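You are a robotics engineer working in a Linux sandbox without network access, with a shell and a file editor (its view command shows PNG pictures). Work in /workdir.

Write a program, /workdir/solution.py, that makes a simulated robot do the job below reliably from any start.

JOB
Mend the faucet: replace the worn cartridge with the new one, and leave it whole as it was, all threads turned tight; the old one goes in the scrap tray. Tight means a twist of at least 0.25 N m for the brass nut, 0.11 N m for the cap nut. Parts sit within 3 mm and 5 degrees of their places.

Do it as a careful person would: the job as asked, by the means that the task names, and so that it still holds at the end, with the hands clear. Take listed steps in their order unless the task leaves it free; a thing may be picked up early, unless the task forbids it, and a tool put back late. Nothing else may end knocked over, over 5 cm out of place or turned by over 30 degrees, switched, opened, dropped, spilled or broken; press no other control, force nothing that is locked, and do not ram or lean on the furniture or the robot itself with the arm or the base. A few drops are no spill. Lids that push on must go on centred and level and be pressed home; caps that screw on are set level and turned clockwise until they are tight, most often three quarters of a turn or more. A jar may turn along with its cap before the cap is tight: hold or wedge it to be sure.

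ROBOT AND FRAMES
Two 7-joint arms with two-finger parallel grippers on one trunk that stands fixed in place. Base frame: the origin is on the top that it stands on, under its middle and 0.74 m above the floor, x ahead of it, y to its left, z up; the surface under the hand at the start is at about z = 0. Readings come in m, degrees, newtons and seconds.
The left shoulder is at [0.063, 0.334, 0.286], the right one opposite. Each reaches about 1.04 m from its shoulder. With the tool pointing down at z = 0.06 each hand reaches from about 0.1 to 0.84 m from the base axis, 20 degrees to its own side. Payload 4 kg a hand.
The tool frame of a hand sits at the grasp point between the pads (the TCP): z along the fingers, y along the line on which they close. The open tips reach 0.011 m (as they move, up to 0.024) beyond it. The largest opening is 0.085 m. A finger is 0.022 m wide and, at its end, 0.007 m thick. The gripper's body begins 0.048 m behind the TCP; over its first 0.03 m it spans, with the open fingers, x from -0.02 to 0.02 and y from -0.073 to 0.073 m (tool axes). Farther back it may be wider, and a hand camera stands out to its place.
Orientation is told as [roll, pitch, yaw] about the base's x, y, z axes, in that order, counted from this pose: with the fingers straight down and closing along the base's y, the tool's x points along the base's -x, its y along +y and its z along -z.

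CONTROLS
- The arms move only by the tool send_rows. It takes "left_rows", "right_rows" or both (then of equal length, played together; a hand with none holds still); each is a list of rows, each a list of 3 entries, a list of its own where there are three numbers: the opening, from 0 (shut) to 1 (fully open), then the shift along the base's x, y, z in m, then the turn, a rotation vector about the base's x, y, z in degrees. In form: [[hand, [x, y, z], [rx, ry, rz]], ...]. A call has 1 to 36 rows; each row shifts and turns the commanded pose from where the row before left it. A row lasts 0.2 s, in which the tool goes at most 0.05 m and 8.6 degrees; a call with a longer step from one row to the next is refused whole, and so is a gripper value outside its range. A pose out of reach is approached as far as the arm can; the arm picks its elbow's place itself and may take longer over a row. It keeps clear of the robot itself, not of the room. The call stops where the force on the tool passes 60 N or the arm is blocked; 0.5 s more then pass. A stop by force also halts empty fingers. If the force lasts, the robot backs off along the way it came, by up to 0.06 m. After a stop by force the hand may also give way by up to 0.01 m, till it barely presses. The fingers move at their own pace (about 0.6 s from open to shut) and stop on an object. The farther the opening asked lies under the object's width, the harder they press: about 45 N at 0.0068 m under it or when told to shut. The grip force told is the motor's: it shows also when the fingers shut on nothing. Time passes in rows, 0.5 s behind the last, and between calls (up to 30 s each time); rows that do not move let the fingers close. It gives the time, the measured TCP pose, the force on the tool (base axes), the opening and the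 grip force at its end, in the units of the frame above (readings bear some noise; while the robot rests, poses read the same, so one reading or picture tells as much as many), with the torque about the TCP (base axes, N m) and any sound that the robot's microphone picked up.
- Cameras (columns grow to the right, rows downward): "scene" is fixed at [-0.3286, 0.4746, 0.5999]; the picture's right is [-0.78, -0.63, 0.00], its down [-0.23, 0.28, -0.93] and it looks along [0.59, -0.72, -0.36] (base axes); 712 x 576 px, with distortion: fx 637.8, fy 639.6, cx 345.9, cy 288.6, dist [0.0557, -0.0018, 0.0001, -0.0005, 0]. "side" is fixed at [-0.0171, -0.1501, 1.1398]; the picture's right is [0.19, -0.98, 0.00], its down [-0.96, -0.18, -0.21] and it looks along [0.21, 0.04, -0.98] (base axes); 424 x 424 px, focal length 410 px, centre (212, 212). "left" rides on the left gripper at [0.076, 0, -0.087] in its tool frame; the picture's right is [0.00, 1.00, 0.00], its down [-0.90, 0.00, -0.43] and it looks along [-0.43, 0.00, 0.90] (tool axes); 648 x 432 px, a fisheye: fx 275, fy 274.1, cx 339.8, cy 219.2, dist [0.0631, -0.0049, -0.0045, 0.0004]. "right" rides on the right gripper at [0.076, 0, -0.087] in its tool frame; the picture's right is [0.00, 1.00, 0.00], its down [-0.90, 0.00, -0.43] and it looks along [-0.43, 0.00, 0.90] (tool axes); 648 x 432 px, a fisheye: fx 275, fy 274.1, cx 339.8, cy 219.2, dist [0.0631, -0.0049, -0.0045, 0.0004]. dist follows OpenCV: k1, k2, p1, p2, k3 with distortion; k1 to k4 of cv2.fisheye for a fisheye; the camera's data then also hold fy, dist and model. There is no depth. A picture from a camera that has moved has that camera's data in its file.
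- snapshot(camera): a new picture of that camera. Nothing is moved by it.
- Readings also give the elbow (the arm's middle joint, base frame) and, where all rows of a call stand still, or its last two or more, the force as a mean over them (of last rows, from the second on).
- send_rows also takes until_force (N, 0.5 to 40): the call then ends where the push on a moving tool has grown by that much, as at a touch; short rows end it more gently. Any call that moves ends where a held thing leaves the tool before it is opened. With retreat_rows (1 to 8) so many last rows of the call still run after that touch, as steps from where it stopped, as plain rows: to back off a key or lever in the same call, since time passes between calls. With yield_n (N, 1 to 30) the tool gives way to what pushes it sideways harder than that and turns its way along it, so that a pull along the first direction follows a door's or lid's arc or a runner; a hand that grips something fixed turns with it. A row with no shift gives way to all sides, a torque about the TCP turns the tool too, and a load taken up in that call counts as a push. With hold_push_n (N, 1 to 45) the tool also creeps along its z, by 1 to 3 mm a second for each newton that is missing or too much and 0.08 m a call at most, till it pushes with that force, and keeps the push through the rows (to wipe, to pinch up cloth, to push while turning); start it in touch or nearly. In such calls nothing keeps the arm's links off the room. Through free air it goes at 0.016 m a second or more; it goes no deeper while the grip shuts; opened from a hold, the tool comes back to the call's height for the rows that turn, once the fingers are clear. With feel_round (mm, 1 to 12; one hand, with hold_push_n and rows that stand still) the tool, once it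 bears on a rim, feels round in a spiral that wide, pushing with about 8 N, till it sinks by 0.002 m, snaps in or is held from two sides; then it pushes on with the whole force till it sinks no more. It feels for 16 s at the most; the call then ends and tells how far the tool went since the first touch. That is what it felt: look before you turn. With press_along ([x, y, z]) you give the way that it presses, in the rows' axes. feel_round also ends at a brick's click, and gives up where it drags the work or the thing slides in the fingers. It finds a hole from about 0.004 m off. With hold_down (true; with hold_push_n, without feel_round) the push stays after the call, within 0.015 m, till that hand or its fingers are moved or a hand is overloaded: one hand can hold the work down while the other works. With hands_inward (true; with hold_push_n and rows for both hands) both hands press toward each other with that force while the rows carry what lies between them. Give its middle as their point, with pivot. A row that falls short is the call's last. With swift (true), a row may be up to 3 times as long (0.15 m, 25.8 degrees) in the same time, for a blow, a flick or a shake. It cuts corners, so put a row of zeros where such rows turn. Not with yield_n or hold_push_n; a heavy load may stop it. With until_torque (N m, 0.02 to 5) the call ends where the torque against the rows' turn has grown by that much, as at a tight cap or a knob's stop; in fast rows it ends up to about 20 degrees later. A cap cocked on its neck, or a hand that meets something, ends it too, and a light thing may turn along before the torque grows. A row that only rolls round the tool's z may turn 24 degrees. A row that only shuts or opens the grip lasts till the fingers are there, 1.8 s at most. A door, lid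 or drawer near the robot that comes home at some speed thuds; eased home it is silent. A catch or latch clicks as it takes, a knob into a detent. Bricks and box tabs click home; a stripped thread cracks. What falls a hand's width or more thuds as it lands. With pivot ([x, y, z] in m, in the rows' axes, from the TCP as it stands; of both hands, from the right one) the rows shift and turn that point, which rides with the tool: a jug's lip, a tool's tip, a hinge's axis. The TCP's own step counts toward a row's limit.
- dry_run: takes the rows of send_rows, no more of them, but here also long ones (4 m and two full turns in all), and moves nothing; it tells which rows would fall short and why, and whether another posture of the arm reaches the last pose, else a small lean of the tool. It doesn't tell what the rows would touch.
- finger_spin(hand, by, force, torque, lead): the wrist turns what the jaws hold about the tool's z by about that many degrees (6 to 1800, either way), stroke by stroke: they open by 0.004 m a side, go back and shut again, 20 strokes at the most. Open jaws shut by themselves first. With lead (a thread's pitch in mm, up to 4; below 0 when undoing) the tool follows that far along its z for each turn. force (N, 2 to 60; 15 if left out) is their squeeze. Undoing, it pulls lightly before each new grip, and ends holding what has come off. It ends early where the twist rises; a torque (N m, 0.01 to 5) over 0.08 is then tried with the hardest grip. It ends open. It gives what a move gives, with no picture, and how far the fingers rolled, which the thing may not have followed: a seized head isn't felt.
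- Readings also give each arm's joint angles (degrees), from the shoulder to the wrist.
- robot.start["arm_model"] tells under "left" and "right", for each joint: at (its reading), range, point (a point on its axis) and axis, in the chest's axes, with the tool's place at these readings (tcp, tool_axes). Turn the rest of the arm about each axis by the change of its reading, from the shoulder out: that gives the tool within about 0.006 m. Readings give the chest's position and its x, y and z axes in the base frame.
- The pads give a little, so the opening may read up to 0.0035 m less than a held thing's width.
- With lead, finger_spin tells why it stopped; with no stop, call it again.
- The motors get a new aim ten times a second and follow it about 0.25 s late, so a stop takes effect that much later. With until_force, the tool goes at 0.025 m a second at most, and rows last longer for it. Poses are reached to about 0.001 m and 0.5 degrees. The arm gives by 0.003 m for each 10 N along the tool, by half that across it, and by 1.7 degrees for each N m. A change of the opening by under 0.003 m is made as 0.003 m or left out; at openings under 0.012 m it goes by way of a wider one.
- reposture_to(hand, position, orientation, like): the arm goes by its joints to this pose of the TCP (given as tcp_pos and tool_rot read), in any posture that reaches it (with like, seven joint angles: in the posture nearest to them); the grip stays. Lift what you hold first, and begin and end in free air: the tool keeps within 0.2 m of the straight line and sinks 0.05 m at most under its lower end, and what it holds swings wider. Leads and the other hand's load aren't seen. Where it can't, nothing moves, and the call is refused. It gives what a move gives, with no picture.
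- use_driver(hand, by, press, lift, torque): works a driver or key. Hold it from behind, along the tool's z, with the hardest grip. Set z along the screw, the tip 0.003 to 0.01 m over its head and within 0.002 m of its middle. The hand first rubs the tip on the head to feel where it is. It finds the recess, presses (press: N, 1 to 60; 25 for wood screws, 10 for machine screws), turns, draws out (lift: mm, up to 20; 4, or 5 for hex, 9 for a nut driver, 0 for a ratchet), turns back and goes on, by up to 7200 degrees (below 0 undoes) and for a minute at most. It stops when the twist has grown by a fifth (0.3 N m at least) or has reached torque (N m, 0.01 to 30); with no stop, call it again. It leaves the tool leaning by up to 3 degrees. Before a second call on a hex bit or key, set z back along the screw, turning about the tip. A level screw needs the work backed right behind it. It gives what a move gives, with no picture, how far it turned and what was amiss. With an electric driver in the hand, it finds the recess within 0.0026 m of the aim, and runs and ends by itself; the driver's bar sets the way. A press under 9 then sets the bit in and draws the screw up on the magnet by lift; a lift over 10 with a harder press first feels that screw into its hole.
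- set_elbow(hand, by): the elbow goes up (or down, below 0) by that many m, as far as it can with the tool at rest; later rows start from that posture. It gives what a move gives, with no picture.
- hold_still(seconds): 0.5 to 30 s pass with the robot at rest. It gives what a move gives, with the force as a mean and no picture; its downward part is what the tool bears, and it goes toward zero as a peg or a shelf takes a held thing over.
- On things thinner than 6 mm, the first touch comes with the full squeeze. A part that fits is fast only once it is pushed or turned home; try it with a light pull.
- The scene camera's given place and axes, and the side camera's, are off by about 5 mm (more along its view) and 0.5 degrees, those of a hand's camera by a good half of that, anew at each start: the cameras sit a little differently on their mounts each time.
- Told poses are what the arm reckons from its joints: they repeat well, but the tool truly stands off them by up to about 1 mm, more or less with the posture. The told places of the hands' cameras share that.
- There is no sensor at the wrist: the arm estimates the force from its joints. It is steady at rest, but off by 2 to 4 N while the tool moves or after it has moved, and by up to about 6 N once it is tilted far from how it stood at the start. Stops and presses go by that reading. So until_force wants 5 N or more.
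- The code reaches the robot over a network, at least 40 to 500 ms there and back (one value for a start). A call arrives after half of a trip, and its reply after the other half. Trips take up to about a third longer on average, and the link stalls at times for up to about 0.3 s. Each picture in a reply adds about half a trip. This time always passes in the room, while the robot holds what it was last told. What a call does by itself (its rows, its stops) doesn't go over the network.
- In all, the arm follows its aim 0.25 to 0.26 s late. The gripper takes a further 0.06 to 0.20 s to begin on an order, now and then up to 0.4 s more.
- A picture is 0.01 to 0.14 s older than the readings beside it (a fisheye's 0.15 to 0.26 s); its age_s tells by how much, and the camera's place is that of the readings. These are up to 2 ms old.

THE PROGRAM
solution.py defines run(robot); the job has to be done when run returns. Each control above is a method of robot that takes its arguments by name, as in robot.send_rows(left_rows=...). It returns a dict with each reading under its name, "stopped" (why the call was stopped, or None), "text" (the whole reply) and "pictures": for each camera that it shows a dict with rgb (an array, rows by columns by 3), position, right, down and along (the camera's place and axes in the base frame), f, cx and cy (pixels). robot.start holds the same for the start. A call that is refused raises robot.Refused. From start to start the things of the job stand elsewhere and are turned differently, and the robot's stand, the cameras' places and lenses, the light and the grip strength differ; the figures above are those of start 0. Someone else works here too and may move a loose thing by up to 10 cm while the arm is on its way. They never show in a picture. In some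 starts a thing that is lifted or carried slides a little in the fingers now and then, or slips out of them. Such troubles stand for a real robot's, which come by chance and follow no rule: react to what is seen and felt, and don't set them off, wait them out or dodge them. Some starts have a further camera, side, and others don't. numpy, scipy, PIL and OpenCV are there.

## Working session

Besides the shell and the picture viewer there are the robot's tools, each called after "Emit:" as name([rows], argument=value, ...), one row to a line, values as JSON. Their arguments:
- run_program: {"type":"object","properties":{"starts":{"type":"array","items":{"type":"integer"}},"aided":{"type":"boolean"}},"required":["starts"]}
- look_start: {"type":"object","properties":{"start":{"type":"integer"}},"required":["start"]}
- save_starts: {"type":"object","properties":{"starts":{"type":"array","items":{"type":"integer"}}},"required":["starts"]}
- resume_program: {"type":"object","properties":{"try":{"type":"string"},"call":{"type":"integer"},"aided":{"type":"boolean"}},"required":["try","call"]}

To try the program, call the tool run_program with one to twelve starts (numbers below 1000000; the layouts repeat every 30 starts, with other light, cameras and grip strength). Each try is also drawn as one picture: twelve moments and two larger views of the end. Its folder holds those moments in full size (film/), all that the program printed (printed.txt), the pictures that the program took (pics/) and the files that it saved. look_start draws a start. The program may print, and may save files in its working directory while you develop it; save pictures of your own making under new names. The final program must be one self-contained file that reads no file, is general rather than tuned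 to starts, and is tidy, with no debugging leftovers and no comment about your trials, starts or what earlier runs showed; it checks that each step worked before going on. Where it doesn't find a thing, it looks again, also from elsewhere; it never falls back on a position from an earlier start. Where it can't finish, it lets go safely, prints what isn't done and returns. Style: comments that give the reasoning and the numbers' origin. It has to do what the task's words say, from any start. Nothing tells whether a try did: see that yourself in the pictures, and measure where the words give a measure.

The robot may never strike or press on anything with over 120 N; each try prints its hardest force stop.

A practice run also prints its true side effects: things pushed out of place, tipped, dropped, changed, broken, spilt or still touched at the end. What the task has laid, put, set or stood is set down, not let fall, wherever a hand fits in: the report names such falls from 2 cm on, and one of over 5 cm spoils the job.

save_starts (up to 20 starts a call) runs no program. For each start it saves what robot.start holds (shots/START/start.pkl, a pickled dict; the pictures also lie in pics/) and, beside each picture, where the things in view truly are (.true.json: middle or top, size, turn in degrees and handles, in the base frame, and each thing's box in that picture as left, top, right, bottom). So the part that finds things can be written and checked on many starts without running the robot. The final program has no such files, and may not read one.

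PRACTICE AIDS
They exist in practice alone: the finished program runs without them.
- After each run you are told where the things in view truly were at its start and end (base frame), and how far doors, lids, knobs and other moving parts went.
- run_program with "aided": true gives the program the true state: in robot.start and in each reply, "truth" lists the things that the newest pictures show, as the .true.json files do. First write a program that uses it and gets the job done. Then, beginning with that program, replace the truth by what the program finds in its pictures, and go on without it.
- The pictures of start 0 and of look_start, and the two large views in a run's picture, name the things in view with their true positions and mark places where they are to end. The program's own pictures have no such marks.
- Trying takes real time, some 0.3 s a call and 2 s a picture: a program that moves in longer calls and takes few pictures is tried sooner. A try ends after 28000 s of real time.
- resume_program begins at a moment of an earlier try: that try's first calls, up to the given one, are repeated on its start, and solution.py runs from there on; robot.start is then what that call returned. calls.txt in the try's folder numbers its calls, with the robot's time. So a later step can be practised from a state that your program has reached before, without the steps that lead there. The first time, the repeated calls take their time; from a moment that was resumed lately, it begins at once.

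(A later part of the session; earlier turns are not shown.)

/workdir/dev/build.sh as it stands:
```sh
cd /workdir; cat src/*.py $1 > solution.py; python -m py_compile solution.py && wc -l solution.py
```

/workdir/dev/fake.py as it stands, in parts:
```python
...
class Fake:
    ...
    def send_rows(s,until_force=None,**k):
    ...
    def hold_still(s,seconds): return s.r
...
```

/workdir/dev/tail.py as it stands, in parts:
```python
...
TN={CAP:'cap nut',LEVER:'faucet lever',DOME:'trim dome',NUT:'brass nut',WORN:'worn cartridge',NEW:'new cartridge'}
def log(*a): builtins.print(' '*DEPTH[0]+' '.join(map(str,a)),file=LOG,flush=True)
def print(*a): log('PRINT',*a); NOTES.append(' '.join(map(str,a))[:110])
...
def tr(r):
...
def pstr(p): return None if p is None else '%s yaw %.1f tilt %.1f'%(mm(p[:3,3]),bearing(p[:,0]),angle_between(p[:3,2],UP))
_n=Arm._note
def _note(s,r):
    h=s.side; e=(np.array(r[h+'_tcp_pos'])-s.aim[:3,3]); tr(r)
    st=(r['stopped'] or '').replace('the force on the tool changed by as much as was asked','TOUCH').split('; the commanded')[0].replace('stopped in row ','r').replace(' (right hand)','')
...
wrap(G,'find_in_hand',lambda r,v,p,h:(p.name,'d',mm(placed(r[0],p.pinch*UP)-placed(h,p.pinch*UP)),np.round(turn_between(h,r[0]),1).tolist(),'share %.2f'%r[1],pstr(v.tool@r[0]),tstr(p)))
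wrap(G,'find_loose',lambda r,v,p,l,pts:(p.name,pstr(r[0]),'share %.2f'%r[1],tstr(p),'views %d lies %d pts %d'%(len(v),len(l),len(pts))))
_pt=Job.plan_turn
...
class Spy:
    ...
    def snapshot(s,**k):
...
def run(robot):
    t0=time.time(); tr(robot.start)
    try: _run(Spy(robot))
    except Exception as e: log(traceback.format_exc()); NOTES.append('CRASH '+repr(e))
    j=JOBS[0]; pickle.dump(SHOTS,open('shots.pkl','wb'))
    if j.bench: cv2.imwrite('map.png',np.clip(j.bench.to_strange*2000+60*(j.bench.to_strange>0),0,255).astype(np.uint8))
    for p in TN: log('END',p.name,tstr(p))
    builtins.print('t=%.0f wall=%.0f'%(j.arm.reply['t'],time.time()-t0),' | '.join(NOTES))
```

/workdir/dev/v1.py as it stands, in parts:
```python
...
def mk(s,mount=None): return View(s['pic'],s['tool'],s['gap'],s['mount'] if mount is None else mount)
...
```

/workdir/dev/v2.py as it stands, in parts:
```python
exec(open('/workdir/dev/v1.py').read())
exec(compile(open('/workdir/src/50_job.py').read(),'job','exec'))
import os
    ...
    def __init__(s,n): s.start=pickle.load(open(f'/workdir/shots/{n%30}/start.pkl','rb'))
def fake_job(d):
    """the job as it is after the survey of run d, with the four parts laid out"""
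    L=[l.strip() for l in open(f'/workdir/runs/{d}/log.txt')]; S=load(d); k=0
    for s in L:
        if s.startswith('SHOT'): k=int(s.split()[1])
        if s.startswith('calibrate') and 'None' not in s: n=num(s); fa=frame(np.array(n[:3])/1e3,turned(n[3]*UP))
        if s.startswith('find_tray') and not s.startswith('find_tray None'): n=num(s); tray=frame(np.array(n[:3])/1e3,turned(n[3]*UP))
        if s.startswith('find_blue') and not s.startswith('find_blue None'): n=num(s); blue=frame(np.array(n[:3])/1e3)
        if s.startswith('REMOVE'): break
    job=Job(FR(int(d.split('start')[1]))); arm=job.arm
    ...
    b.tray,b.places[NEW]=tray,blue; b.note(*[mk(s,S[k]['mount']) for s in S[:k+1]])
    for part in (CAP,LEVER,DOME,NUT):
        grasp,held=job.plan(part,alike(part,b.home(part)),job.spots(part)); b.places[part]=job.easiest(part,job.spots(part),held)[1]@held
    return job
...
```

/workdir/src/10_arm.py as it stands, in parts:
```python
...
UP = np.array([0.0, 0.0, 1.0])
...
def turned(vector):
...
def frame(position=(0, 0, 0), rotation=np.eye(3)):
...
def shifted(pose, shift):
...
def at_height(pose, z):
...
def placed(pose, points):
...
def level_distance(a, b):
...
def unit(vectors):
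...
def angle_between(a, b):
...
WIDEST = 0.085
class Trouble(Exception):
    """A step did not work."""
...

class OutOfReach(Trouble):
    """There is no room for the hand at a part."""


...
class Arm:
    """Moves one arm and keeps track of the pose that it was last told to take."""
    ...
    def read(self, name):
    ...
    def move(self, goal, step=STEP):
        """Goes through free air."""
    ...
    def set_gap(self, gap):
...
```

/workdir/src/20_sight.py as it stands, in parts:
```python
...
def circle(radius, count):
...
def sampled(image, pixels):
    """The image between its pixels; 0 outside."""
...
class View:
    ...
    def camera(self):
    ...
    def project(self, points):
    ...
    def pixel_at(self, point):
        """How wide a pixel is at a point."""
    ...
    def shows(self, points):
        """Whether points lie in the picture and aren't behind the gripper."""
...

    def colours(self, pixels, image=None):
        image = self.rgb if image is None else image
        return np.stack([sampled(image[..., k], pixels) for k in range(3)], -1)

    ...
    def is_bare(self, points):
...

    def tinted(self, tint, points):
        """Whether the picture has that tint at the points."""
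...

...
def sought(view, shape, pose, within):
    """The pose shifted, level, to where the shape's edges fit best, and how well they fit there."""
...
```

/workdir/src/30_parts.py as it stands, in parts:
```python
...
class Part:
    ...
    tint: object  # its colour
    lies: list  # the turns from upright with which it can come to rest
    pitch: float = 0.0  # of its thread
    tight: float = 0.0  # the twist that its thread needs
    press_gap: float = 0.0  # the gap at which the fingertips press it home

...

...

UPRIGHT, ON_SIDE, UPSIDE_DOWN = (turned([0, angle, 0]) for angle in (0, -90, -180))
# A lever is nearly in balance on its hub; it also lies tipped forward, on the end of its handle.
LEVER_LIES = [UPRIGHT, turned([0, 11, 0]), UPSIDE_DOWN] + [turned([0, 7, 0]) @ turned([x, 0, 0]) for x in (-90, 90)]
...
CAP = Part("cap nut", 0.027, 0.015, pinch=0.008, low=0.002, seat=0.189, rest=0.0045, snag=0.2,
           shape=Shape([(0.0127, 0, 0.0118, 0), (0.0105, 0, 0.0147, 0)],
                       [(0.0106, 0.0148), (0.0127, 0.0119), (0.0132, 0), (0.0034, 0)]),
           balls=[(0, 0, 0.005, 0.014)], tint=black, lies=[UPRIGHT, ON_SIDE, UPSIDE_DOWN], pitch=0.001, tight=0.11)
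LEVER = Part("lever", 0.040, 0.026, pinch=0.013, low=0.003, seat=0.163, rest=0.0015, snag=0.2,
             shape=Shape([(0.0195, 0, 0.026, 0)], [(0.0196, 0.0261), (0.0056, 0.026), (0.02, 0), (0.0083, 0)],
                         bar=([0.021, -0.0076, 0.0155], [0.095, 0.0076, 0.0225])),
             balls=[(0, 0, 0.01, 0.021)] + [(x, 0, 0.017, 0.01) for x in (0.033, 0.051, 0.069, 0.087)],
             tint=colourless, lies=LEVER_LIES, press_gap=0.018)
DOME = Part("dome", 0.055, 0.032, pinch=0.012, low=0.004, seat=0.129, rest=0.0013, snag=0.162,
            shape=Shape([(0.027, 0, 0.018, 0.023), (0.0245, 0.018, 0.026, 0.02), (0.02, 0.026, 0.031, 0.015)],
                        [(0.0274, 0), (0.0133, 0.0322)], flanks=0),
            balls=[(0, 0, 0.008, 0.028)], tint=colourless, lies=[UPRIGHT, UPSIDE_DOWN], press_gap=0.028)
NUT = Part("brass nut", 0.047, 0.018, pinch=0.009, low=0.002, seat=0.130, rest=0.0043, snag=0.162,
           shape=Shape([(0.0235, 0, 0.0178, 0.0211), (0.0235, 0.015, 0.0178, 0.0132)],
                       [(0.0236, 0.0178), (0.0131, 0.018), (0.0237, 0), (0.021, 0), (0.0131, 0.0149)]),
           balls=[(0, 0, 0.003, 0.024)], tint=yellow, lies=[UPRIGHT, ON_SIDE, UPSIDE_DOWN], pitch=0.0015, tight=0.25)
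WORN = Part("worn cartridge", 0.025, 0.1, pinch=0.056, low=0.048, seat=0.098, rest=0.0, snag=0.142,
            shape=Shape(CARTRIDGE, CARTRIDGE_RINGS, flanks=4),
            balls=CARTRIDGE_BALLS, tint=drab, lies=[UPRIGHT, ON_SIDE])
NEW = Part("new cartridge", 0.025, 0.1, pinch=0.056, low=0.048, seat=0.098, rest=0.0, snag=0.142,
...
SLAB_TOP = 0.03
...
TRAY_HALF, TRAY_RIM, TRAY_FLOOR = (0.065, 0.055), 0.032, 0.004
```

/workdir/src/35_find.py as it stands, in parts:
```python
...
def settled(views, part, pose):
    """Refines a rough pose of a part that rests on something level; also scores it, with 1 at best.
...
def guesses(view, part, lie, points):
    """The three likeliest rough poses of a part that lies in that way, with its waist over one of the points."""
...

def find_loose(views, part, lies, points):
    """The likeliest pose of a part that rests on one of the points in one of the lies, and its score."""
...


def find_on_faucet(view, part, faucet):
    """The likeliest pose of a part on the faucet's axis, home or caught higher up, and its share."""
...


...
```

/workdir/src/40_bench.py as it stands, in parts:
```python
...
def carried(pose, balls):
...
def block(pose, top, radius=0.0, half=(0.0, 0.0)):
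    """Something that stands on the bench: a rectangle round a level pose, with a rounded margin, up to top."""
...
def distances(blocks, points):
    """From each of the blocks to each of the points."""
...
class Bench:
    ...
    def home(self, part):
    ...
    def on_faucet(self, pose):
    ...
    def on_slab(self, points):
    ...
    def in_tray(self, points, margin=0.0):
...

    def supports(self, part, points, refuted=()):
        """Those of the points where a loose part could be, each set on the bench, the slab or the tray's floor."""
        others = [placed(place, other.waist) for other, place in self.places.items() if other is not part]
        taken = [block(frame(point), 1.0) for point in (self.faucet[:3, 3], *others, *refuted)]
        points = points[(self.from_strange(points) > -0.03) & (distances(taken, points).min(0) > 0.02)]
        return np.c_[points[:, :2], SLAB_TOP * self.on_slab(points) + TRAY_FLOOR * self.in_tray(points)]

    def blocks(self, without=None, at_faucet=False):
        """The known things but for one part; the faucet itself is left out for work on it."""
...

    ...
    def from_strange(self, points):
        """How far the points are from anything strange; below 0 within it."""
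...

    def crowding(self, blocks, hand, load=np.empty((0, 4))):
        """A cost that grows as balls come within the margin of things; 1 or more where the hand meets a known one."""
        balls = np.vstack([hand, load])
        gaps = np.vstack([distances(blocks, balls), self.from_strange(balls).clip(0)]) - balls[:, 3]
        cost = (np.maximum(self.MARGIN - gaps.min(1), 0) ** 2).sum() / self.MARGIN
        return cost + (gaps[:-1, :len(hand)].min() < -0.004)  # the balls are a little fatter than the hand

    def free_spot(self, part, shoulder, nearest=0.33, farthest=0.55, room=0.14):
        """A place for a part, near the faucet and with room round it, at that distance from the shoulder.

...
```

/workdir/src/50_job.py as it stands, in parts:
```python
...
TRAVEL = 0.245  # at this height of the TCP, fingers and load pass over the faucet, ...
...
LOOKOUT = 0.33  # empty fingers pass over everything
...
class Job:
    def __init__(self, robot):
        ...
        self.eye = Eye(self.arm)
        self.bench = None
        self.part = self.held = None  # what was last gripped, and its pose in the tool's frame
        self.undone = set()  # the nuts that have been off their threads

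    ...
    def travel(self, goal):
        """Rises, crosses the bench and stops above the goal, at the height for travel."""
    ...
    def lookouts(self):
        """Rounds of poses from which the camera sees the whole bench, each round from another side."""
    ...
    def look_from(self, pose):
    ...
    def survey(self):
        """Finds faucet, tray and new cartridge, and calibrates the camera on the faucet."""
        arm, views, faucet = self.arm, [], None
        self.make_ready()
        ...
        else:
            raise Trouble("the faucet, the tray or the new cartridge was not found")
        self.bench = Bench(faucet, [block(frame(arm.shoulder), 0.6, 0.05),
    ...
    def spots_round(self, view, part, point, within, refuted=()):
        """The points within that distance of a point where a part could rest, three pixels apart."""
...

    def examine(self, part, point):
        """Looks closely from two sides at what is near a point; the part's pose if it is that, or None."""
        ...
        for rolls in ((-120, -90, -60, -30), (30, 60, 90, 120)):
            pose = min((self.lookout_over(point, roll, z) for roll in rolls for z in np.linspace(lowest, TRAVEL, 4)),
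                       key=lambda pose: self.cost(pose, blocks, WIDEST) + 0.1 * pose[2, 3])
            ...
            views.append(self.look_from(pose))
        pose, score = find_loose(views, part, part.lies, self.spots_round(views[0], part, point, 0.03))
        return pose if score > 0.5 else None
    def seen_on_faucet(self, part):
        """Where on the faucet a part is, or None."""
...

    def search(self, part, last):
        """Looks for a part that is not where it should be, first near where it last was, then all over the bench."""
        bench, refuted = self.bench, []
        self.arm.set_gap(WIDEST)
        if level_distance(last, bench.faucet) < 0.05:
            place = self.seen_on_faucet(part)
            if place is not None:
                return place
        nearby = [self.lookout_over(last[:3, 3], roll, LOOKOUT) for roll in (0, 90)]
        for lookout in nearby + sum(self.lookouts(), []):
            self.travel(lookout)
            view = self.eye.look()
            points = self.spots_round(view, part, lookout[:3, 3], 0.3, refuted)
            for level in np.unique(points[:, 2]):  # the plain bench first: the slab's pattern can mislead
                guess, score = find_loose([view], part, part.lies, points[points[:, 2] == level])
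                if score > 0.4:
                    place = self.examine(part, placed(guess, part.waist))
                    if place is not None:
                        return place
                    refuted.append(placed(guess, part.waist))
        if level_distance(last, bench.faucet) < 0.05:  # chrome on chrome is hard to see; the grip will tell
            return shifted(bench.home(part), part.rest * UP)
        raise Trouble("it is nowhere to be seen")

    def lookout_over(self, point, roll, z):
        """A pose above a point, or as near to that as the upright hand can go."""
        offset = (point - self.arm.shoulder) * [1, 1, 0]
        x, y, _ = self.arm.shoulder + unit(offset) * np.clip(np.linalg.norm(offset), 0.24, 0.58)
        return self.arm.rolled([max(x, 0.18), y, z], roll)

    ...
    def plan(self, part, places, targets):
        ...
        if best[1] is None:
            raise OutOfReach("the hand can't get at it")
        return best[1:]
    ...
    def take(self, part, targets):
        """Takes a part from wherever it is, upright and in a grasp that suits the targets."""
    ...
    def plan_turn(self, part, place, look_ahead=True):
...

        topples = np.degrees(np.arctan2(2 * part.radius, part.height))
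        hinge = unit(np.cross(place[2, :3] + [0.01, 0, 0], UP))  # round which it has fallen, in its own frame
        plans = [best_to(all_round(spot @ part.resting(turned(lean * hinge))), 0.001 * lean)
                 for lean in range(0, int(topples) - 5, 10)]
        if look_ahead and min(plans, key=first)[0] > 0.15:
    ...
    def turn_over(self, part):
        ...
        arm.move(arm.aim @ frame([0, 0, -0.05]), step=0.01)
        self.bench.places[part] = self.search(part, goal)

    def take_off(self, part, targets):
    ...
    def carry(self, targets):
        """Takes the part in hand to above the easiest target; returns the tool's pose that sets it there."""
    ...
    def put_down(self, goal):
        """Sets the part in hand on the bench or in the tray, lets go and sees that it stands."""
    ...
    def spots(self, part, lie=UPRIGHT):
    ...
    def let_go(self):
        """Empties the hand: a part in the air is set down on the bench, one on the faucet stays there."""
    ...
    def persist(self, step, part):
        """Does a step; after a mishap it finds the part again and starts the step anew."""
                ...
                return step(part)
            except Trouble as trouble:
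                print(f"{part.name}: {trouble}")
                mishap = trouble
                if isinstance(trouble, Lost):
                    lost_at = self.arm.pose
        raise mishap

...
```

View /workdir/tmp/a.png

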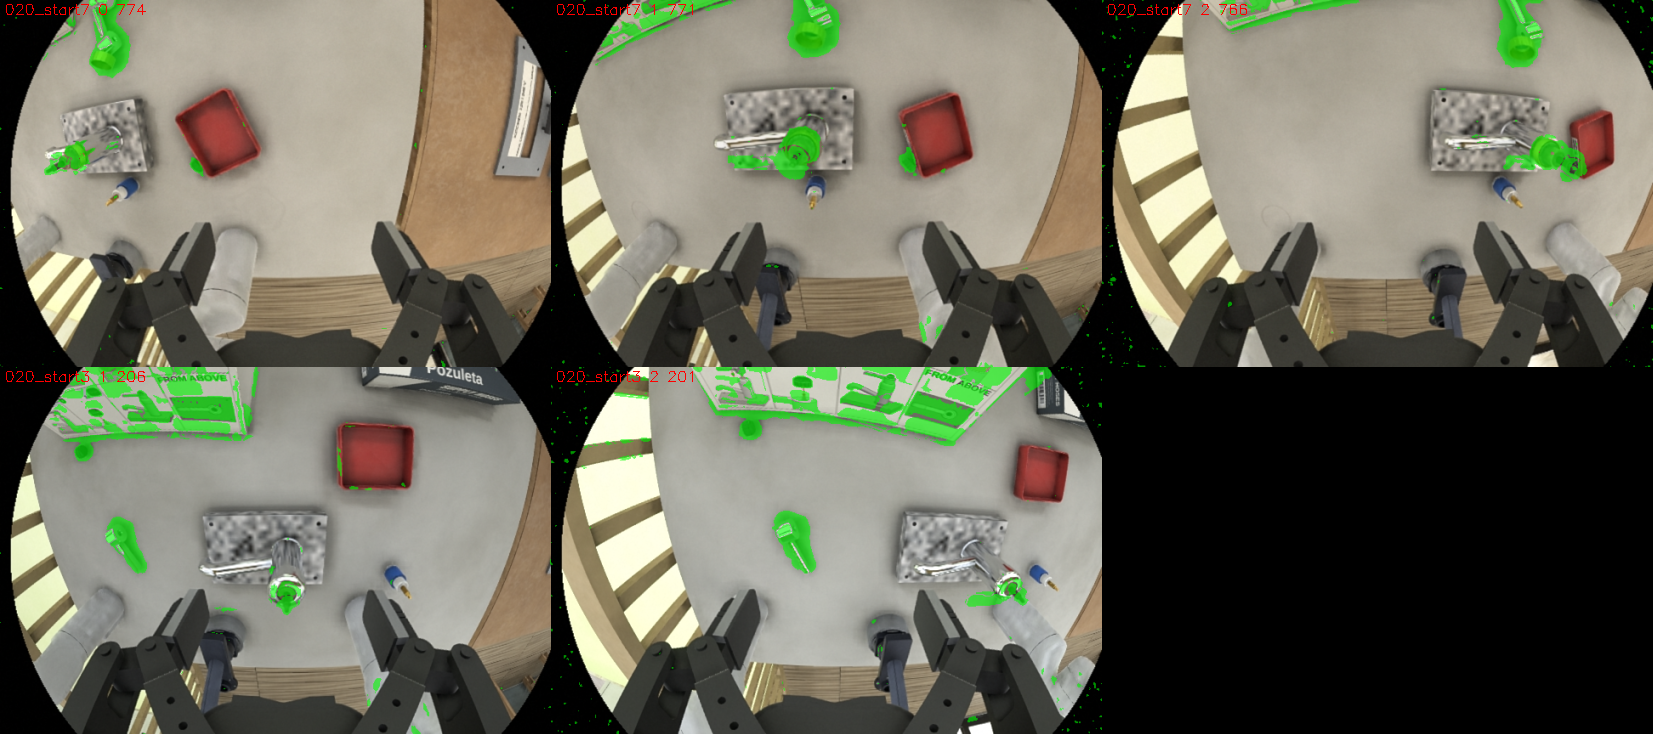

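```bash
cd /workdir; python - <<'E'
p='src/20_sight.py'; s=open(p).read()
s=s.replace('''    def tinted(self, tint, points):''','''    def has_changed(self, before, points):
        """Whether the points look other than in an earlier view from the same pose."""
        leeway = np.ones((5, 5), np.uint8)  # poses repeat to half a degree, which is two pixels

        def excess(a, b):
            return np.maximum(a - cv2.dilate(b, leeway), cv2.erode(b, leeway) - a).max(-1)

        change = np.maximum(excess(self.tints, before.tints), excess(before.tints, self.tints))
        return sampled(change, self.project(points)) > 0.12

    def tinted(self, tint, points):''')
open(p,'w').write(s)

p='src/30_parts.py'; s=open(p).read()
s=s.replace('''    lies: list  # the turns from upright with which it can come to rest
''','''    lies: list  # the turns from upright with which it can come to rest
    lean: int  # let go at this lean, 10 degrees short of toppling, it rights itself
''')
s=s.replace('''UPRIGHT, ON_SIDE, UPSIDE_DOWN = (turned([0, angle, 0]) for angle in (0, -90, -180))''','''ANY_LIE = UPRIGHT, ON_SIDE, UPSIDE_DOWN = [turned([0, angle, 0]) for angle in (0, -90, -180)]''')
s=s.replace("tint=black, lies=[UPRIGHT, ON_SIDE, UPSIDE_DOWN],","tint=black, lies=ANY_LIE, lean=40,")
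s=s.replace("lies=LEVER_LIES,","lies=LEVER_LIES, lean=40,")
s=s.replace("lies=[UPRIGHT, UPSIDE_DOWN],","lies=ANY_LIE, lean=45,")
s=s.replace("tint=yellow, lies=[UPRIGHT, ON_SIDE, UPSIDE_DOWN],","tint=yellow, lies=ANY_LIE, lean=50,")
s=s.replace("lies=[UPRIGHT, ON_SIDE])","lies=[UPRIGHT, ON_SIDE], lean=10)")
open(p,'w').write(s)

p='src/35_find.py'; s=open(p).read()
old=s[s.index('def find_loose('):s.index('def find_on_faucet(')]
new='''def find_loose(views, part, lies, points, before=None):
    """The likeliest pose of a part that rests on one of the points in one of the lies, and its score.

    before is an earlier view from the first one's pose; with it, only what is new since then counts.
    """
    view = views[0]
    body = points[:, None] + circle(0.8 * part.radius, 8) + 0.015 * UP
    likely = view.tinted(part.tint, body) & ~view.is_bare(body)
    if before is not None:
        likely &= view.has_changed(before, body)
    points = points[likely.mean(1) > 0.2]
    if not len(points):
        return None, 0.0
    found = [settled(views, part, sought(view, part.shape, pose, 3 * view.pixel_at(pose[:3, 3]))[0])
             for lie in lies for pose in guesses(view, part, lie, points)]
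    return max(found, key=second, default=(None, 0.0))


'''
s=s.replace(old,new); open(p,'w').write(s)

p='src/40_bench.py'; s=open(p).read()
old=s[s.index('    def supports('):s.index('    def blocks(')]
new='''    def supports(self, part, points, refuted=()):
        """Those of the points where a loose part could be, each set on the bench, the slab or the tray's floor."""
        others = [placed(place, other.waist) for other, place in self.places.items() if other is not part]
        taken = [block(frame(point), 1.0) for point in (self.faucet[:3, 3], *others, *refuted)]
        points = points[(self.from_strange(points) > -0.03) & (distances(taken, points).min(0) > 0.02)]
        return np.c_[points[:, :2], SLAB_TOP * self.on_slab(points) + TRAY_FLOOR * self.in_tray(points)]

'''
s=s.replace(old,new)
old=s[s.index('    def crowding('):s.index('    def free_spot(')]
new='''    def crowding(self, blocks, hand, load=np.empty((0, 4))):
        """A cost that grows as balls come within the margin of things; 1 or more where the hand meets a known one."""
        balls = np.vstack([hand, load])
        gaps = np.vstack([distances(blocks, balls), self.from_strange(balls).clip(0)]) - balls[:, 3]
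        cost = (np.maximum(self.MARGIN - gaps.min(1), 0) ** 2).sum() / self.MARGIN
        meets = gaps[:, :len(hand)].min(1) < -0.004  # the balls are a little fatter than the hand
        return cost + meets[:-1].any() + 0.2 * meets[-1]

'''
s=s.replace(old,new); open(p,'w').write(s)

p='src/50_job.py'; s=open(p).read()
s=s.replace('''        self.bench = None
''','''        self.bench = None
        self.first_views = []  # of the bench as it was at first
''')
s=s.replace("arm, views, faucet = self.arm, [], None","arm, views, faucet = self.arm, self.first_views, None")
s=s.replace("for z in np.linspace(lowest, TRAVEL, 4))","for z in np.linspace(lowest, LOOKOUT, 5))")
old=s[s.index('    def search('):s.index('    def lookout_over(')]
new='''    def search(self, part, last):
        """Looks for a part that is not where it should be, first near where it last was, then all over the bench.

        From where the first views were taken, it is what is new in the picture,
        however it lies. Elsewhere only its upright outline is distinct enough.
        """
        bench, refuted = self.bench, []
        self.arm.set_gap(WIDEST)
        fell_near_faucet = level_distance(last, bench.faucet) < 0.05
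        place = self.seen_on_faucet(part) if fell_near_faucet else None
        if place is not None:
            return place
        again = sorted(self.first_views, key=lambda view: level_distance(view.tool, last) - view.shows(last[:3, 3]))
        others = [self.lookout_over(last[:3, 3], roll, LOOKOUT) for roll in (0, 90)] + sum(self.lookouts()[1:], [])
        for lookout, before in [(view.tool, view) for view in again] + [(pose, None) for pose in others]:
            self.travel(lookout)
            view = self.look_from(lookout)
            points = self.spots_round(view, part, lookout[:3, 3], 0.36, refuted)
            guess, score = find_loose([view], part, part.lies if before else [UPRIGHT], points, before)
            if score > (0.4 if before else 0.55):
                place = self.examine(part, placed(guess, part.waist))
                if place is not None:
                    return place
                refuted.append(placed(guess, part.waist))
        if fell_near_faucet:  # chrome on chrome is hard to see; the grip will tell
            return shifted(bench.home(part), part.rest * UP)
        raise Gone("it is nowhere to be seen")

'''
s=s.replace(old,new)
s=s.replace('''        topples = np.degrees(np.arctan2(2 * part.radius, part.height))
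''','''        most = part.lean + 20 * (part is LEVER and place[2, 2] < -0.5)  # a raised handle pulls it forward
''')
s=s.replace("for lean in range(0, int(topples) - 5, 10)]","for lean in range(most, -1, -10)]")
s=s.replace("        self.bench.places[part] = self.search(part, goal)\n","""        spot = placed(goal @ self.held, part.waist) * [1, 1, 0]
        place = self.examine(part, spot, within=0.05)
        self.bench.places[part] = self.search(part, frame(spot)) if place is None else place
""")
s=s.replace("def examine(self, part, point):","def examine(self, part, point, within=0.03):").replace("self.spots_round(views[0], part, point, 0.03))","self.spots_round(views[0], part, point, within))")
s=s.replace('raise Gone(','raise Trouble(')
open(p,'w').write(s)
E
cat > dev/t_srch.py <<'E'
exec(open('/workdir/dev/v2.py').read())
from multiprocessing import Pool
CASES=[('020_start7',CAP,20,(0.26,-0.277)),('020_start7',LEVER,402,(0.557,-0.045)),('020_start7',LEVER,640,(0.545,-0.102)),('020_start7',DOME,700,(0.601,-0.106)),('020_start7',NUT,756,(0.48,-0.102)),('020_start3',CAP,50,(0.446,0.272)),('020_start3',LEVER,32,(0.325,0.107)),('020_start3',LEVER,124,(0.226,0.198)),('018_start7',LEVER,10,(0.62,-0.38))]
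def one(c):
    d,part,lo,tc=CASES[c]; job=fake_job(d,False); b=job.bench; S=SH[d]; o=[]
    for r in range(9):
        ks=[k for k in range(lo,min(lo+70,len(S))) if np.abs(S[k]['tool']-S[r]['tool']).max()<0.02]
        if not ks: continue
        v,bf=mk(S[ks[0]]),mk(S[r]); t0=time.time()
        p,sc=find_loose([v],part,part.lies,job.spots_round(v,part,v.tool[:3,3],0.36),bf)
        o.append('r%d %s'%(r,'-' if p is None else 'err %.0f tilt %.0f sc %.2f t%.0f'%(np.linalg.norm(placed(p,[0.0375*(part is LEVER),0,part.height/2])[:2]-tc)*1e3,angle_between(p[:3,2],UP),sc,time.time()-t0))+('' if v.shows(np.array([*tc,0.01])) else ' (hidden)'))
    return '%s %s: '%(d,part.name)+' | '.join(o)
SH={d:load(d) for d in {c[0] for c in CASES}}
load=lambda d:SH[d]
if __name__=='__main__': print('\n'.join(Pool(2).map(one,range(len(CASES)))))
E
sed -i 's/^def fake_job(d):/def fake_job(d,lay=True):/; s/    for part in (CAP,LEVER,DOME,NUT):/    for part in (CAP,LEVER,DOME,NUT)*lay:/' dev/v2.py; timeout 500 python dev/t_srch.py
```

```text
020_start7 cap nut: r0 err 5 tilt 0 sc 0.49 t1 | r1 err 1 tilt 90 sc 0.52 t1 | r2 -
020_start7 lever: r0 err 347 tilt 0 sc 0.38 t3 | r1 err 2 tilt 90 sc 0.56 t13 (hidden) | r2 err 1 tilt 90 sc 0.70 t11 (hidden)
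020_start7 lever: r0 err 1 tilt 90 sc 0.65 t5 | r1 err 251 tilt 0 sc 0.52 t14 (hidden) | r2 err 287 tilt 90 sc 0.58 t10
020_start7 dome: r0 err 92 tilt 0 sc 0.53 t1 (hidden) | r1 err 301 tilt 0 sc 0.53 t1 (hidden) | r2 err 324 tilt 90 sc 0.54 t1 (hidden)
020_start7 brass nut: r0 err 18 tilt 90 sc 0.57 t1 | r1 err 8 tilt 90 sc 0.43 t1 | r2 err 7 tilt 90 sc 0.45 t1
020_start3 cap nut: r0 err 366 tilt 0 sc 0.24 t1 (hidden) | r1 err 504 tilt 90 sc 0.55 t1 | r2 err 190 tilt 90 sc 0.71 t1
020_start3 lever: r0 err 200 tilt 90 sc 0.42 t3 | r1 err 2 tilt 90 sc 0.73 t7 | r2 err 170 tilt 90 sc 0.59 t6
020_start3 lever: r0 err 498 tilt 90 sc 0.47 t3 | r1 err 229 tilt 90 sc 0.64 t11 | r2 err 268 tilt 90 sc 0.61 t12
018_start7 lever: r0 err 361 tilt 11 sc 0.39 t2 (hidden) | r1 err 473 tilt 90 sc 0.51 t7 (hidden) | r2 err 373 tilt 180 sc 0.60 t6 (hidden)
```

```bash
cd /workdir; python - <<'E'
p='src/20_sight.py'; s=open(p).read()
s=s.replace('''    def colours(self, pixels, image=None):''','''    def is_behind(self, balls, points):
        """Whether points lie in line with any of the balls."""
        eye = self.camera[:3, 3]
        spans = np.arctan2(balls[:, 3], np.linalg.norm(balls[:, :3] - eye, axis=1))
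        return (unit(points - eye) @ unit(balls[:, :3] - eye).T > np.cos(spans)).any(-1)

    def colours(self, pixels, image=None):''')
open(p,'w').write(s)
p='src/50_job.py'; s=open(p).read()
old=s[s.index('    def search('):s.index('    def lookout_over(')]
new='''    def spot_it(self, view, part, before, refuted):
        """Where the waist of a lost part may be in a view from afar, or None.

        Against an earlier view from the same pose, it is what is new, however
        it lies. Without one, only its upright outline is distinct enough.
        """
        points = self.spots_round(view, part, view.tool[:3, 3], 0.36, refuted)
        points = points[~view.is_behind(self.bench.other_changes(part), points + 0.015 * UP)]
        guess, score = find_loose([view], part, part.lies if before else [UPRIGHT], points, before)
        return placed(guess, part.waist) if score > (0.4 if before else 0.55) else None

    def search(self, part, last):
        """Looks for a part that is not where it should be, first near where it last was, then all over the bench."""
        bench, refuted = self.bench, []
        self.arm.set_gap(WIDEST)
        fell_near_faucet = level_distance(last, bench.faucet) < 0.05
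        place = self.seen_on_faucet(part) if fell_near_faucet else None
        if place is not None:
            return place
        again = sorted(self.first_views, key=lambda view: level_distance(view.tool, last) - view.shows(last[:3, 3]))
        others = [self.lookout_over(last[:3, 3], roll, LOOKOUT) for roll in (0, 90)] + sum(self.lookouts()[1:], [])
        for lookout, before in [(view.tool, view) for view in again] + [(pose, None) for pose in others]:
            self.travel(lookout)
            view = self.look_from(lookout)
            for _ in range(2):
                point = self.spot_it(view, part, before, refuted)
                if point is None:
                    break
                place = self.examine(part, point)
                if place is not None:
                    return place
                refuted.append(point)
        if fell_near_faucet:  # chrome on chrome is hard to see; the grip will tell
            return shifted(bench.home(part), part.rest * UP)
        raise Gone("it is nowhere to be seen")

'''
s=s.replace(old,new)
s=s.replace('''            except Trouble as trouble:
                print(f"{part.name}: {trouble}")
                mishap = trouble
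''','''            except Trouble as trouble:
                print(f"{part.name}: {trouble}")
                mishap = trouble
                if isinstance(trouble, Gone):
                    break
''')
open(p,'w').write(s)
p='src/10_arm.py'; s=open(p).read()
s=s.replace('''class OutOfReach(Trouble):
    """There is no room for the hand at a part."""''','''class Gone(Trouble):
    """A part can't be found, or there is no room for the hand at it; to try again is of no use."""''')
open(p,'w').write(s)
p='src/50_job.py'; s=open(p).read()
s=s.replace('OutOfReach','Gone'); open(p,'w').write(s)
p='src/40_bench.py'; s=open(p).read()
s=s.replace('''    def blocks(self, without=None''','''    def other_changes(self, part):
        """Balls round what has changed since the start, but for that part: the faucet's head and the other parts."""
        places = [(other, place) for other, place in self.places.items() if other is not part]
        places += [(other, self.home(other)) for other in (CAP, LEVER, DOME, WORN)]
        return np.vstack([carried(place, other.balls) for other, place in places]) + [0, 0, 0, 0.008]

    def blocks(self, without=None''')
open(p,'w').write(s)
p='dev/t_srch.py'; s=open(p).read()
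s=s.replace("p,sc=find_loose([v],part,part.lies,job.spots_round(v,part,v.tool[:3,3],0.36),bf)","P=job.spots_round(v,part,v.tool[:3,3],0.36); P=P[~v.is_behind(b.other_changes(part),P+0.015*UP)]; p,sc=find_loose([v],part,part.lies,P,bf)")
s=s.replace("'err %.0f tilt %.0f sc %.2f t%.0f'%(","str(p[:2,3])+'err %.0f tilt %.0f sc %.2f t%.0f'%(")
open(p,'w').write(s)
E
timeout 500 python dev/t_srch.py
```

```text
020_start7 cap nut: r0 [ 0.26 -0.27]err 5 tilt 0 sc 0.49 t1 | r1 [ 0.25 -0.27]err 1 tilt 90 sc 0.52 t1 | r2 -
020_start7 lever: r0 [ 0.26 -0.28]err 347 tilt 0 sc 0.38 t3 | r1 [ 0.52 -0.06]err 2 tilt 90 sc 0.56 t7 (hidden) | r2 [ 0.52 -0.06]err 1 tilt 90 sc 0.70 t5 (hidden)
020_start7 lever: r0 [ 0.51 -0.13]err 1 tilt 90 sc 0.65 t4 | r1 [ 0.52 -0.12]err 8 tilt 180 sc 0.48 t8 (hidden) | r2 [ 0.52 -0.13]err 2 tilt 90 sc 0.67 t5
020_start7 dome: r0 [ 0.51 -0.11]err 92 tilt 0 sc 0.53 t1 (hidden) | r1 [ 0.5  -0.12]err 101 tilt 0 sc 0.45 t1 (hidden) | r2 [0.53 0.37]err 476 tilt 90 sc 0.52 t1 (hidden)
020_start7 brass nut: r0 [ 0.47 -0.1 ]err 18 tilt 90 sc 0.57 t1 | r1 [ 0.48 -0.1 ]err 8 tilt 90 sc 0.43 t1 | r2 [ 0.46 -0.1 ]err 10 tilt 90 sc 0.46 t1
020_start3 cap nut: r0 [ 0.45 -0.09]err 366 tilt 0 sc 0.24 t1 (hidden) | r1 [ 0.48 -0.08]err 344 tilt 90 sc 0.55 t1 | r2 [0.35 0.12]err 190 tilt 90 sc 0.71 t1
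020_start3 lever: r0 [ 0.46 -0.09]err 200 tilt 90 sc 0.42 t3 | r1 [0.29 0.1 ]err 1 tilt 90 sc 0.74 t4 | r2 [0.49 0.24]err 169 tilt 90 sc 0.60 t6
020_start3 lever: r0 [ 0.32 -0.33]err 498 tilt 90 sc 0.47 t3 | r1 [0.43 0.13]err 229 tilt 90 sc 0.64 t7 | r2 [0.51 0.3 ]err 268 tilt 90 sc 0.61 t11
018_start7 lever: r0 [ 0.47 -0.68]err 361 tilt 11 sc 0.39 t2 (hidden) | r1 [ 0.33 -0.  ]err 451 tilt 90 sc 0.47 t3 (hidden) | r2 [ 0.02 -0.02]err 736 tilt 11 sc 0.34 t1 (hidden)
```

```bash
cd /workdir; python - <<'E'
p='dev/tail.py'; s=open(p).read()
s=s.replace("_n=Arm._note\ndef _note(s,r):\n","_n=Arm._note; WALL=[time.time(),3300]\ndef _note(s,r):\n    if time.time()-WALL[0]>WALL[1]: raise RuntimeError('wall guard')\n")
s=s.replace("lambda r,v,p,l,pts:","lambda r,v,p,l,pts,*b:")
s=s.replace("t0=time.time(); tr(robot.start)","t0=WALL[0]=time.time(); tr(robot.start)")
open(p,'w').write(s)
E
cat > dev/drop4.py <<'E'

# ======== parts are let fall from a level hand till they land badly, and have to be stood up again ========
def _run(robot):
    job=Job(robot); job.survey(); arm=job.arm; b=job.bench; rng=np.random.default_rng(int(abs(b.faucet[0,3])*1e7))
    def truth(part):
        robot.snapshot(camera='right'); return TRUTH.get(TN[part],{})
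    for part in (CAP,LEVER,DOME,NUT):
        job.persist(job.take_off_test,part); done=0
        try:
            for attempt in range(5 if part in TESTED else 0):
                if not arm.holding: job.take(part,job.spots(part))
                goal=job.carry(job.spots(part)); arm.move(at_height(goal,rng.uniform(0.12,0.24)))
                log('DROP',part.name); w=(arm.holding+0.008)/WIDEST; v=[*rng.normal(0,0.006,2),0]; r=[*rng.normal(0,2,2),0]
                arm.reply=robot.send_rows(right_rows=[[arm.gap/WIDEST,v,r]]+[[w,v,r]]*3); arm.aim=arm.pose; arm.holding=None; arm.set_gap(WIDEST); robot.hold_still(seconds=1.5); arm.move(at_height(goal,TRAVEL))
                t=truth(part); tilt=t.get('tilt',90)
                if tilt<30 and attempt<4:
                    b.places[part]=frame([*t['centre'][:2],0]); place=job.examine(part,b.places[part][:3,3],0.05)
                    if place is not None: b.places[part]=place; NOTES.append('up'); continue
                b.places[part]=job.search(part,arm.pose); seen=angle_between(b.places[part][:3,2],UP)
                NOTES.append('%s %s seen %.0f'%(part.name[:3],TRUTH.get(TN[part],{}).get('tilt'),seen))
                job.persist(lambda p:job.take(p,job.spots(p)),part)
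                NOTES.append('=>%s'%truth(part).get('tilt')); done+=1
                if done>=2: break
            if not arm.holding: job.take(part,job.spots(part))
            job.put_down(job.carry(job.spots(part)))
        except Trouble as e:
            NOTES.append('FAILED %s: %s'%(part.name,e)); job.let_go()
            if b.on_faucet(b.places[part]): b.places[part]=frame([2,2,0])
    job.let_go()
Job.take_off_test=lambda s,p:s.take(p,s.spots(p))
TESTED=(CAP,LEVER,DOME,NUT)
_to=Job.turn_over
def turn_over(s,part):
    _to(s,part); NOTES.append('T%.0f'%angle_between(s.bench.places[part][:3,2],UP))
Job.turn_over=turn_over
E
sh dev/build.sh "dev/tail.py dev/drop4.py"
```

```text
1800 solution.py
```

Emit:
run_program(starts=[7,3,12,19], aided=true)

```text
start 7: the program ran to its end; ended at 1125 s after 510 calls; force stops 0; side effects: mf nut is still touched; mf lever was dropped, not set down; mf nut was dropped, not set down; picture: runs/021_start7/film.png
truly, at the start (base frame, m): new cartridge middle [0.217, -0.103, 0.05], turned 168.0 degrees; trim dome middle [0.325, -0.1, 0.145], turned -90.0 degrees; faucet lever middle [0.325, -0.062, 0.176], turned -90.0 degrees; cap nut middle [0.325, -0.1, 0.197], turned -90.0 degrees; scrap top [0.319, -0.324, 0.004], turned -156.0 degrees; leaflet middle [0.62, 0.212, 0.133], turned -90.0 degrees; scrap tray middle [0.319, -0.324, 0.016], turned -156.0 degrees
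truly, at the end (base frame, m): new cartridge middle [0.217, -0.102, 0.05], turned 169.0 degrees; brass nut middle [0.283, 0.216, 0.23], turned 46.0 degrees; trim dome middle [0.218, -0.149, 0.027], turned -91.0 degrees; faucet lever middle [0.408, -0.3, 0.013], turned 95.0 degrees; cap nut middle [0.48, -0.168, 0.008], turned -58.0 degrees; worn cartridge middle [0.325, -0.1, 0.148], turned -90.0 degrees; scrap top [0.316, -0.322, 0.004], turned -157.0 degrees; leaflet middle [0.62, 0.212, 0.133], turned -90.0 degrees
t=1119 wall=3322 cap 90 seen 90 | T0 | =>0 | cap 180 seen 180 | T90 | T0 | =>0 | up | lev 180 seen 180 | T180 | T11 | =>11 | lev 180 seen 180 | lever: the hand can't stand it up as it lies | FAILED lever: the hand can't stand it up as it lies | up | dom 90 seen 90 | dome: the hand can't stand it up as it lies | FAILED dome: the hand can't stand it up as it lies | up | up | T90 | T0 | bra 180 seen 180 | CRASH RuntimeError('wall guard')

start 3: the program ran to its end; ended at 1133 s after 425 calls; force stops 0; side effects: none; picture: runs/021_start3/film.png
truly, at the start (base frame, m): new cartridge middle [0.166, -0.375, 0.05], turned 156.0 degrees; trim dome middle [0.225, -0.15, 0.145], turned -90.0 degrees; faucet lever middle [0.225, -0.112, 0.176], turned -90.0 degrees; cap nut middle [0.225, -0.15, 0.197], turned -90.0 degrees; scrap top [0.402, -0.3, 0.004], turned -86.0 degrees; leaflet middle [0.533, 0.112, 0.133], turned -101.0 degrees; supply hose carton middle [0.6, -0.42, 0.038], turned -85.0 degrees; scrap tray middle [0.402, -0.3, 0.016], turned -86.0 degrees
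truly, at the end (base frame, m): new cartridge middle [0.166, -0.375, 0.05], turned 156.0 degrees; trim dome middle [0.225, -0.15, 0.145], turned -90.0 degrees; faucet lever middle [0.243, 0.233, 0.016], turned 19.0 degrees; cap nut middle [0.27, 0.149, 0.008], turned 25.0 degrees; scrap top [0.402, -0.3, 0.004], turned -86.0 degrees; leaflet middle [0.533, 0.112, 0.133], turned -101.0 degrees
t=1121 wall=3329 up | cap 180 seen 180 | T90 | T0 | =>0 | up | up | cap 0 seen 180 | T90 | T0 | =>0 | lev 90 seen 90 | T90 | T90 | T90 | CRASH RuntimeError('wall guard')

start 12: the program ran to its end; ended at 1136 s after 526 calls; force stops 0; side effects: mf lever was dropped, not set down; picture: runs/021_start12/film.png
truly, at the start (base frame, m): new cartridge middle [0.207, 0.079, 0.05], turned -161.0 degrees; trim dome middle [0.325, 0.1, 0.145], turned -90.0 degrees; faucet lever middle [0.325, 0.138, 0.176], turned -90.0 degrees; cap nut middle [0.325, 0.1, 0.197], turned -90.0 degrees; scrap top [0.267, -0.193, 0.004], turned -96.0 degrees; scrap tray middle [0.267, -0.193, 0.016], turned -96.0 degrees
truly, at the end (base frame, m): new cartridge middle [0.207, 0.079, 0.05], turned -161.0 degrees; brass nut middle [0.325, 0.1, 0.139], turned -90.0 degrees; trim dome middle [0.432, -0.038, 0.016], turned -120.0 degrees; faucet lever middle [0.498, -0.012, 0.013], turned 119.0 degrees; cap nut middle [0.38, -0.06, 0.008], turned 106.0 degrees; worn cartridge middle [0.325, 0.1, 0.148], turned -90.0 degrees; scrap top [0.267, -0.193, 0.004], turned -96.0 degrees; scrap tray middle [0.267, -0.193, 0.016], turned -96.0 degrees; supply hose carton middle [0.7, -0.17, 0.038], turned -85.0 degrees
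t=1134 wall=3300 up | up | T90 | T0 | up | cap 180 seen 180 | T90 | T0 | =>0 | cap 0 seen 180 | T90 | T0 | =>0 | up | up | up | up | lev 180 seen 180 | T180 | T0 | =>0 | up | CRASH RuntimeError('wall guard')

start 19: the program ran to its end; ended at 1147 s after 471 calls; force stops 0; side effects: none; picture: runs/021_start19/film.png
truly, at the start (base frame, m): new cartridge middle [0.175, 0.028, 0.05], turned -162.0 degrees; trim dome middle [0.325, 0.1, 0.145], turned -90.0 degrees; faucet lever middle [0.325, 0.138, 0.176], turned -90.0 degrees; cap nut middle [0.325, 0.1, 0.197], turned -90.0 degrees; scrap top [0.473, -0.135, 0.004], turned -109.0 degrees; scrap tray middle [0.473, -0.135, 0.016], turned -109.0 degrees
truly, at the end (base frame, m): new cartridge middle [0.175, 0.028, 0.05], turned -162.0 degrees; trim dome middle [0.325, 0.1, 0.145], turned -90.0 degrees; faucet lever middle [0.529, -0.075, 0.035], turned 114.0 degrees; cap nut middle [0.33, -0.071, 0.008], turned -63.0 degrees; worn cartridge middle [0.325, 0.1, 0.148], turned -90.0 degrees; scrap top [0.472, -0.143, 0.004], turned -109.0 degrees
t=1142 wall=3301 cap 90 seen 90 | T0 | =>0 | up | T90 | T0 | cap 90 seen 90 | T0 | =>0 | up | up | CRASH RuntimeError('wall guard')
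```

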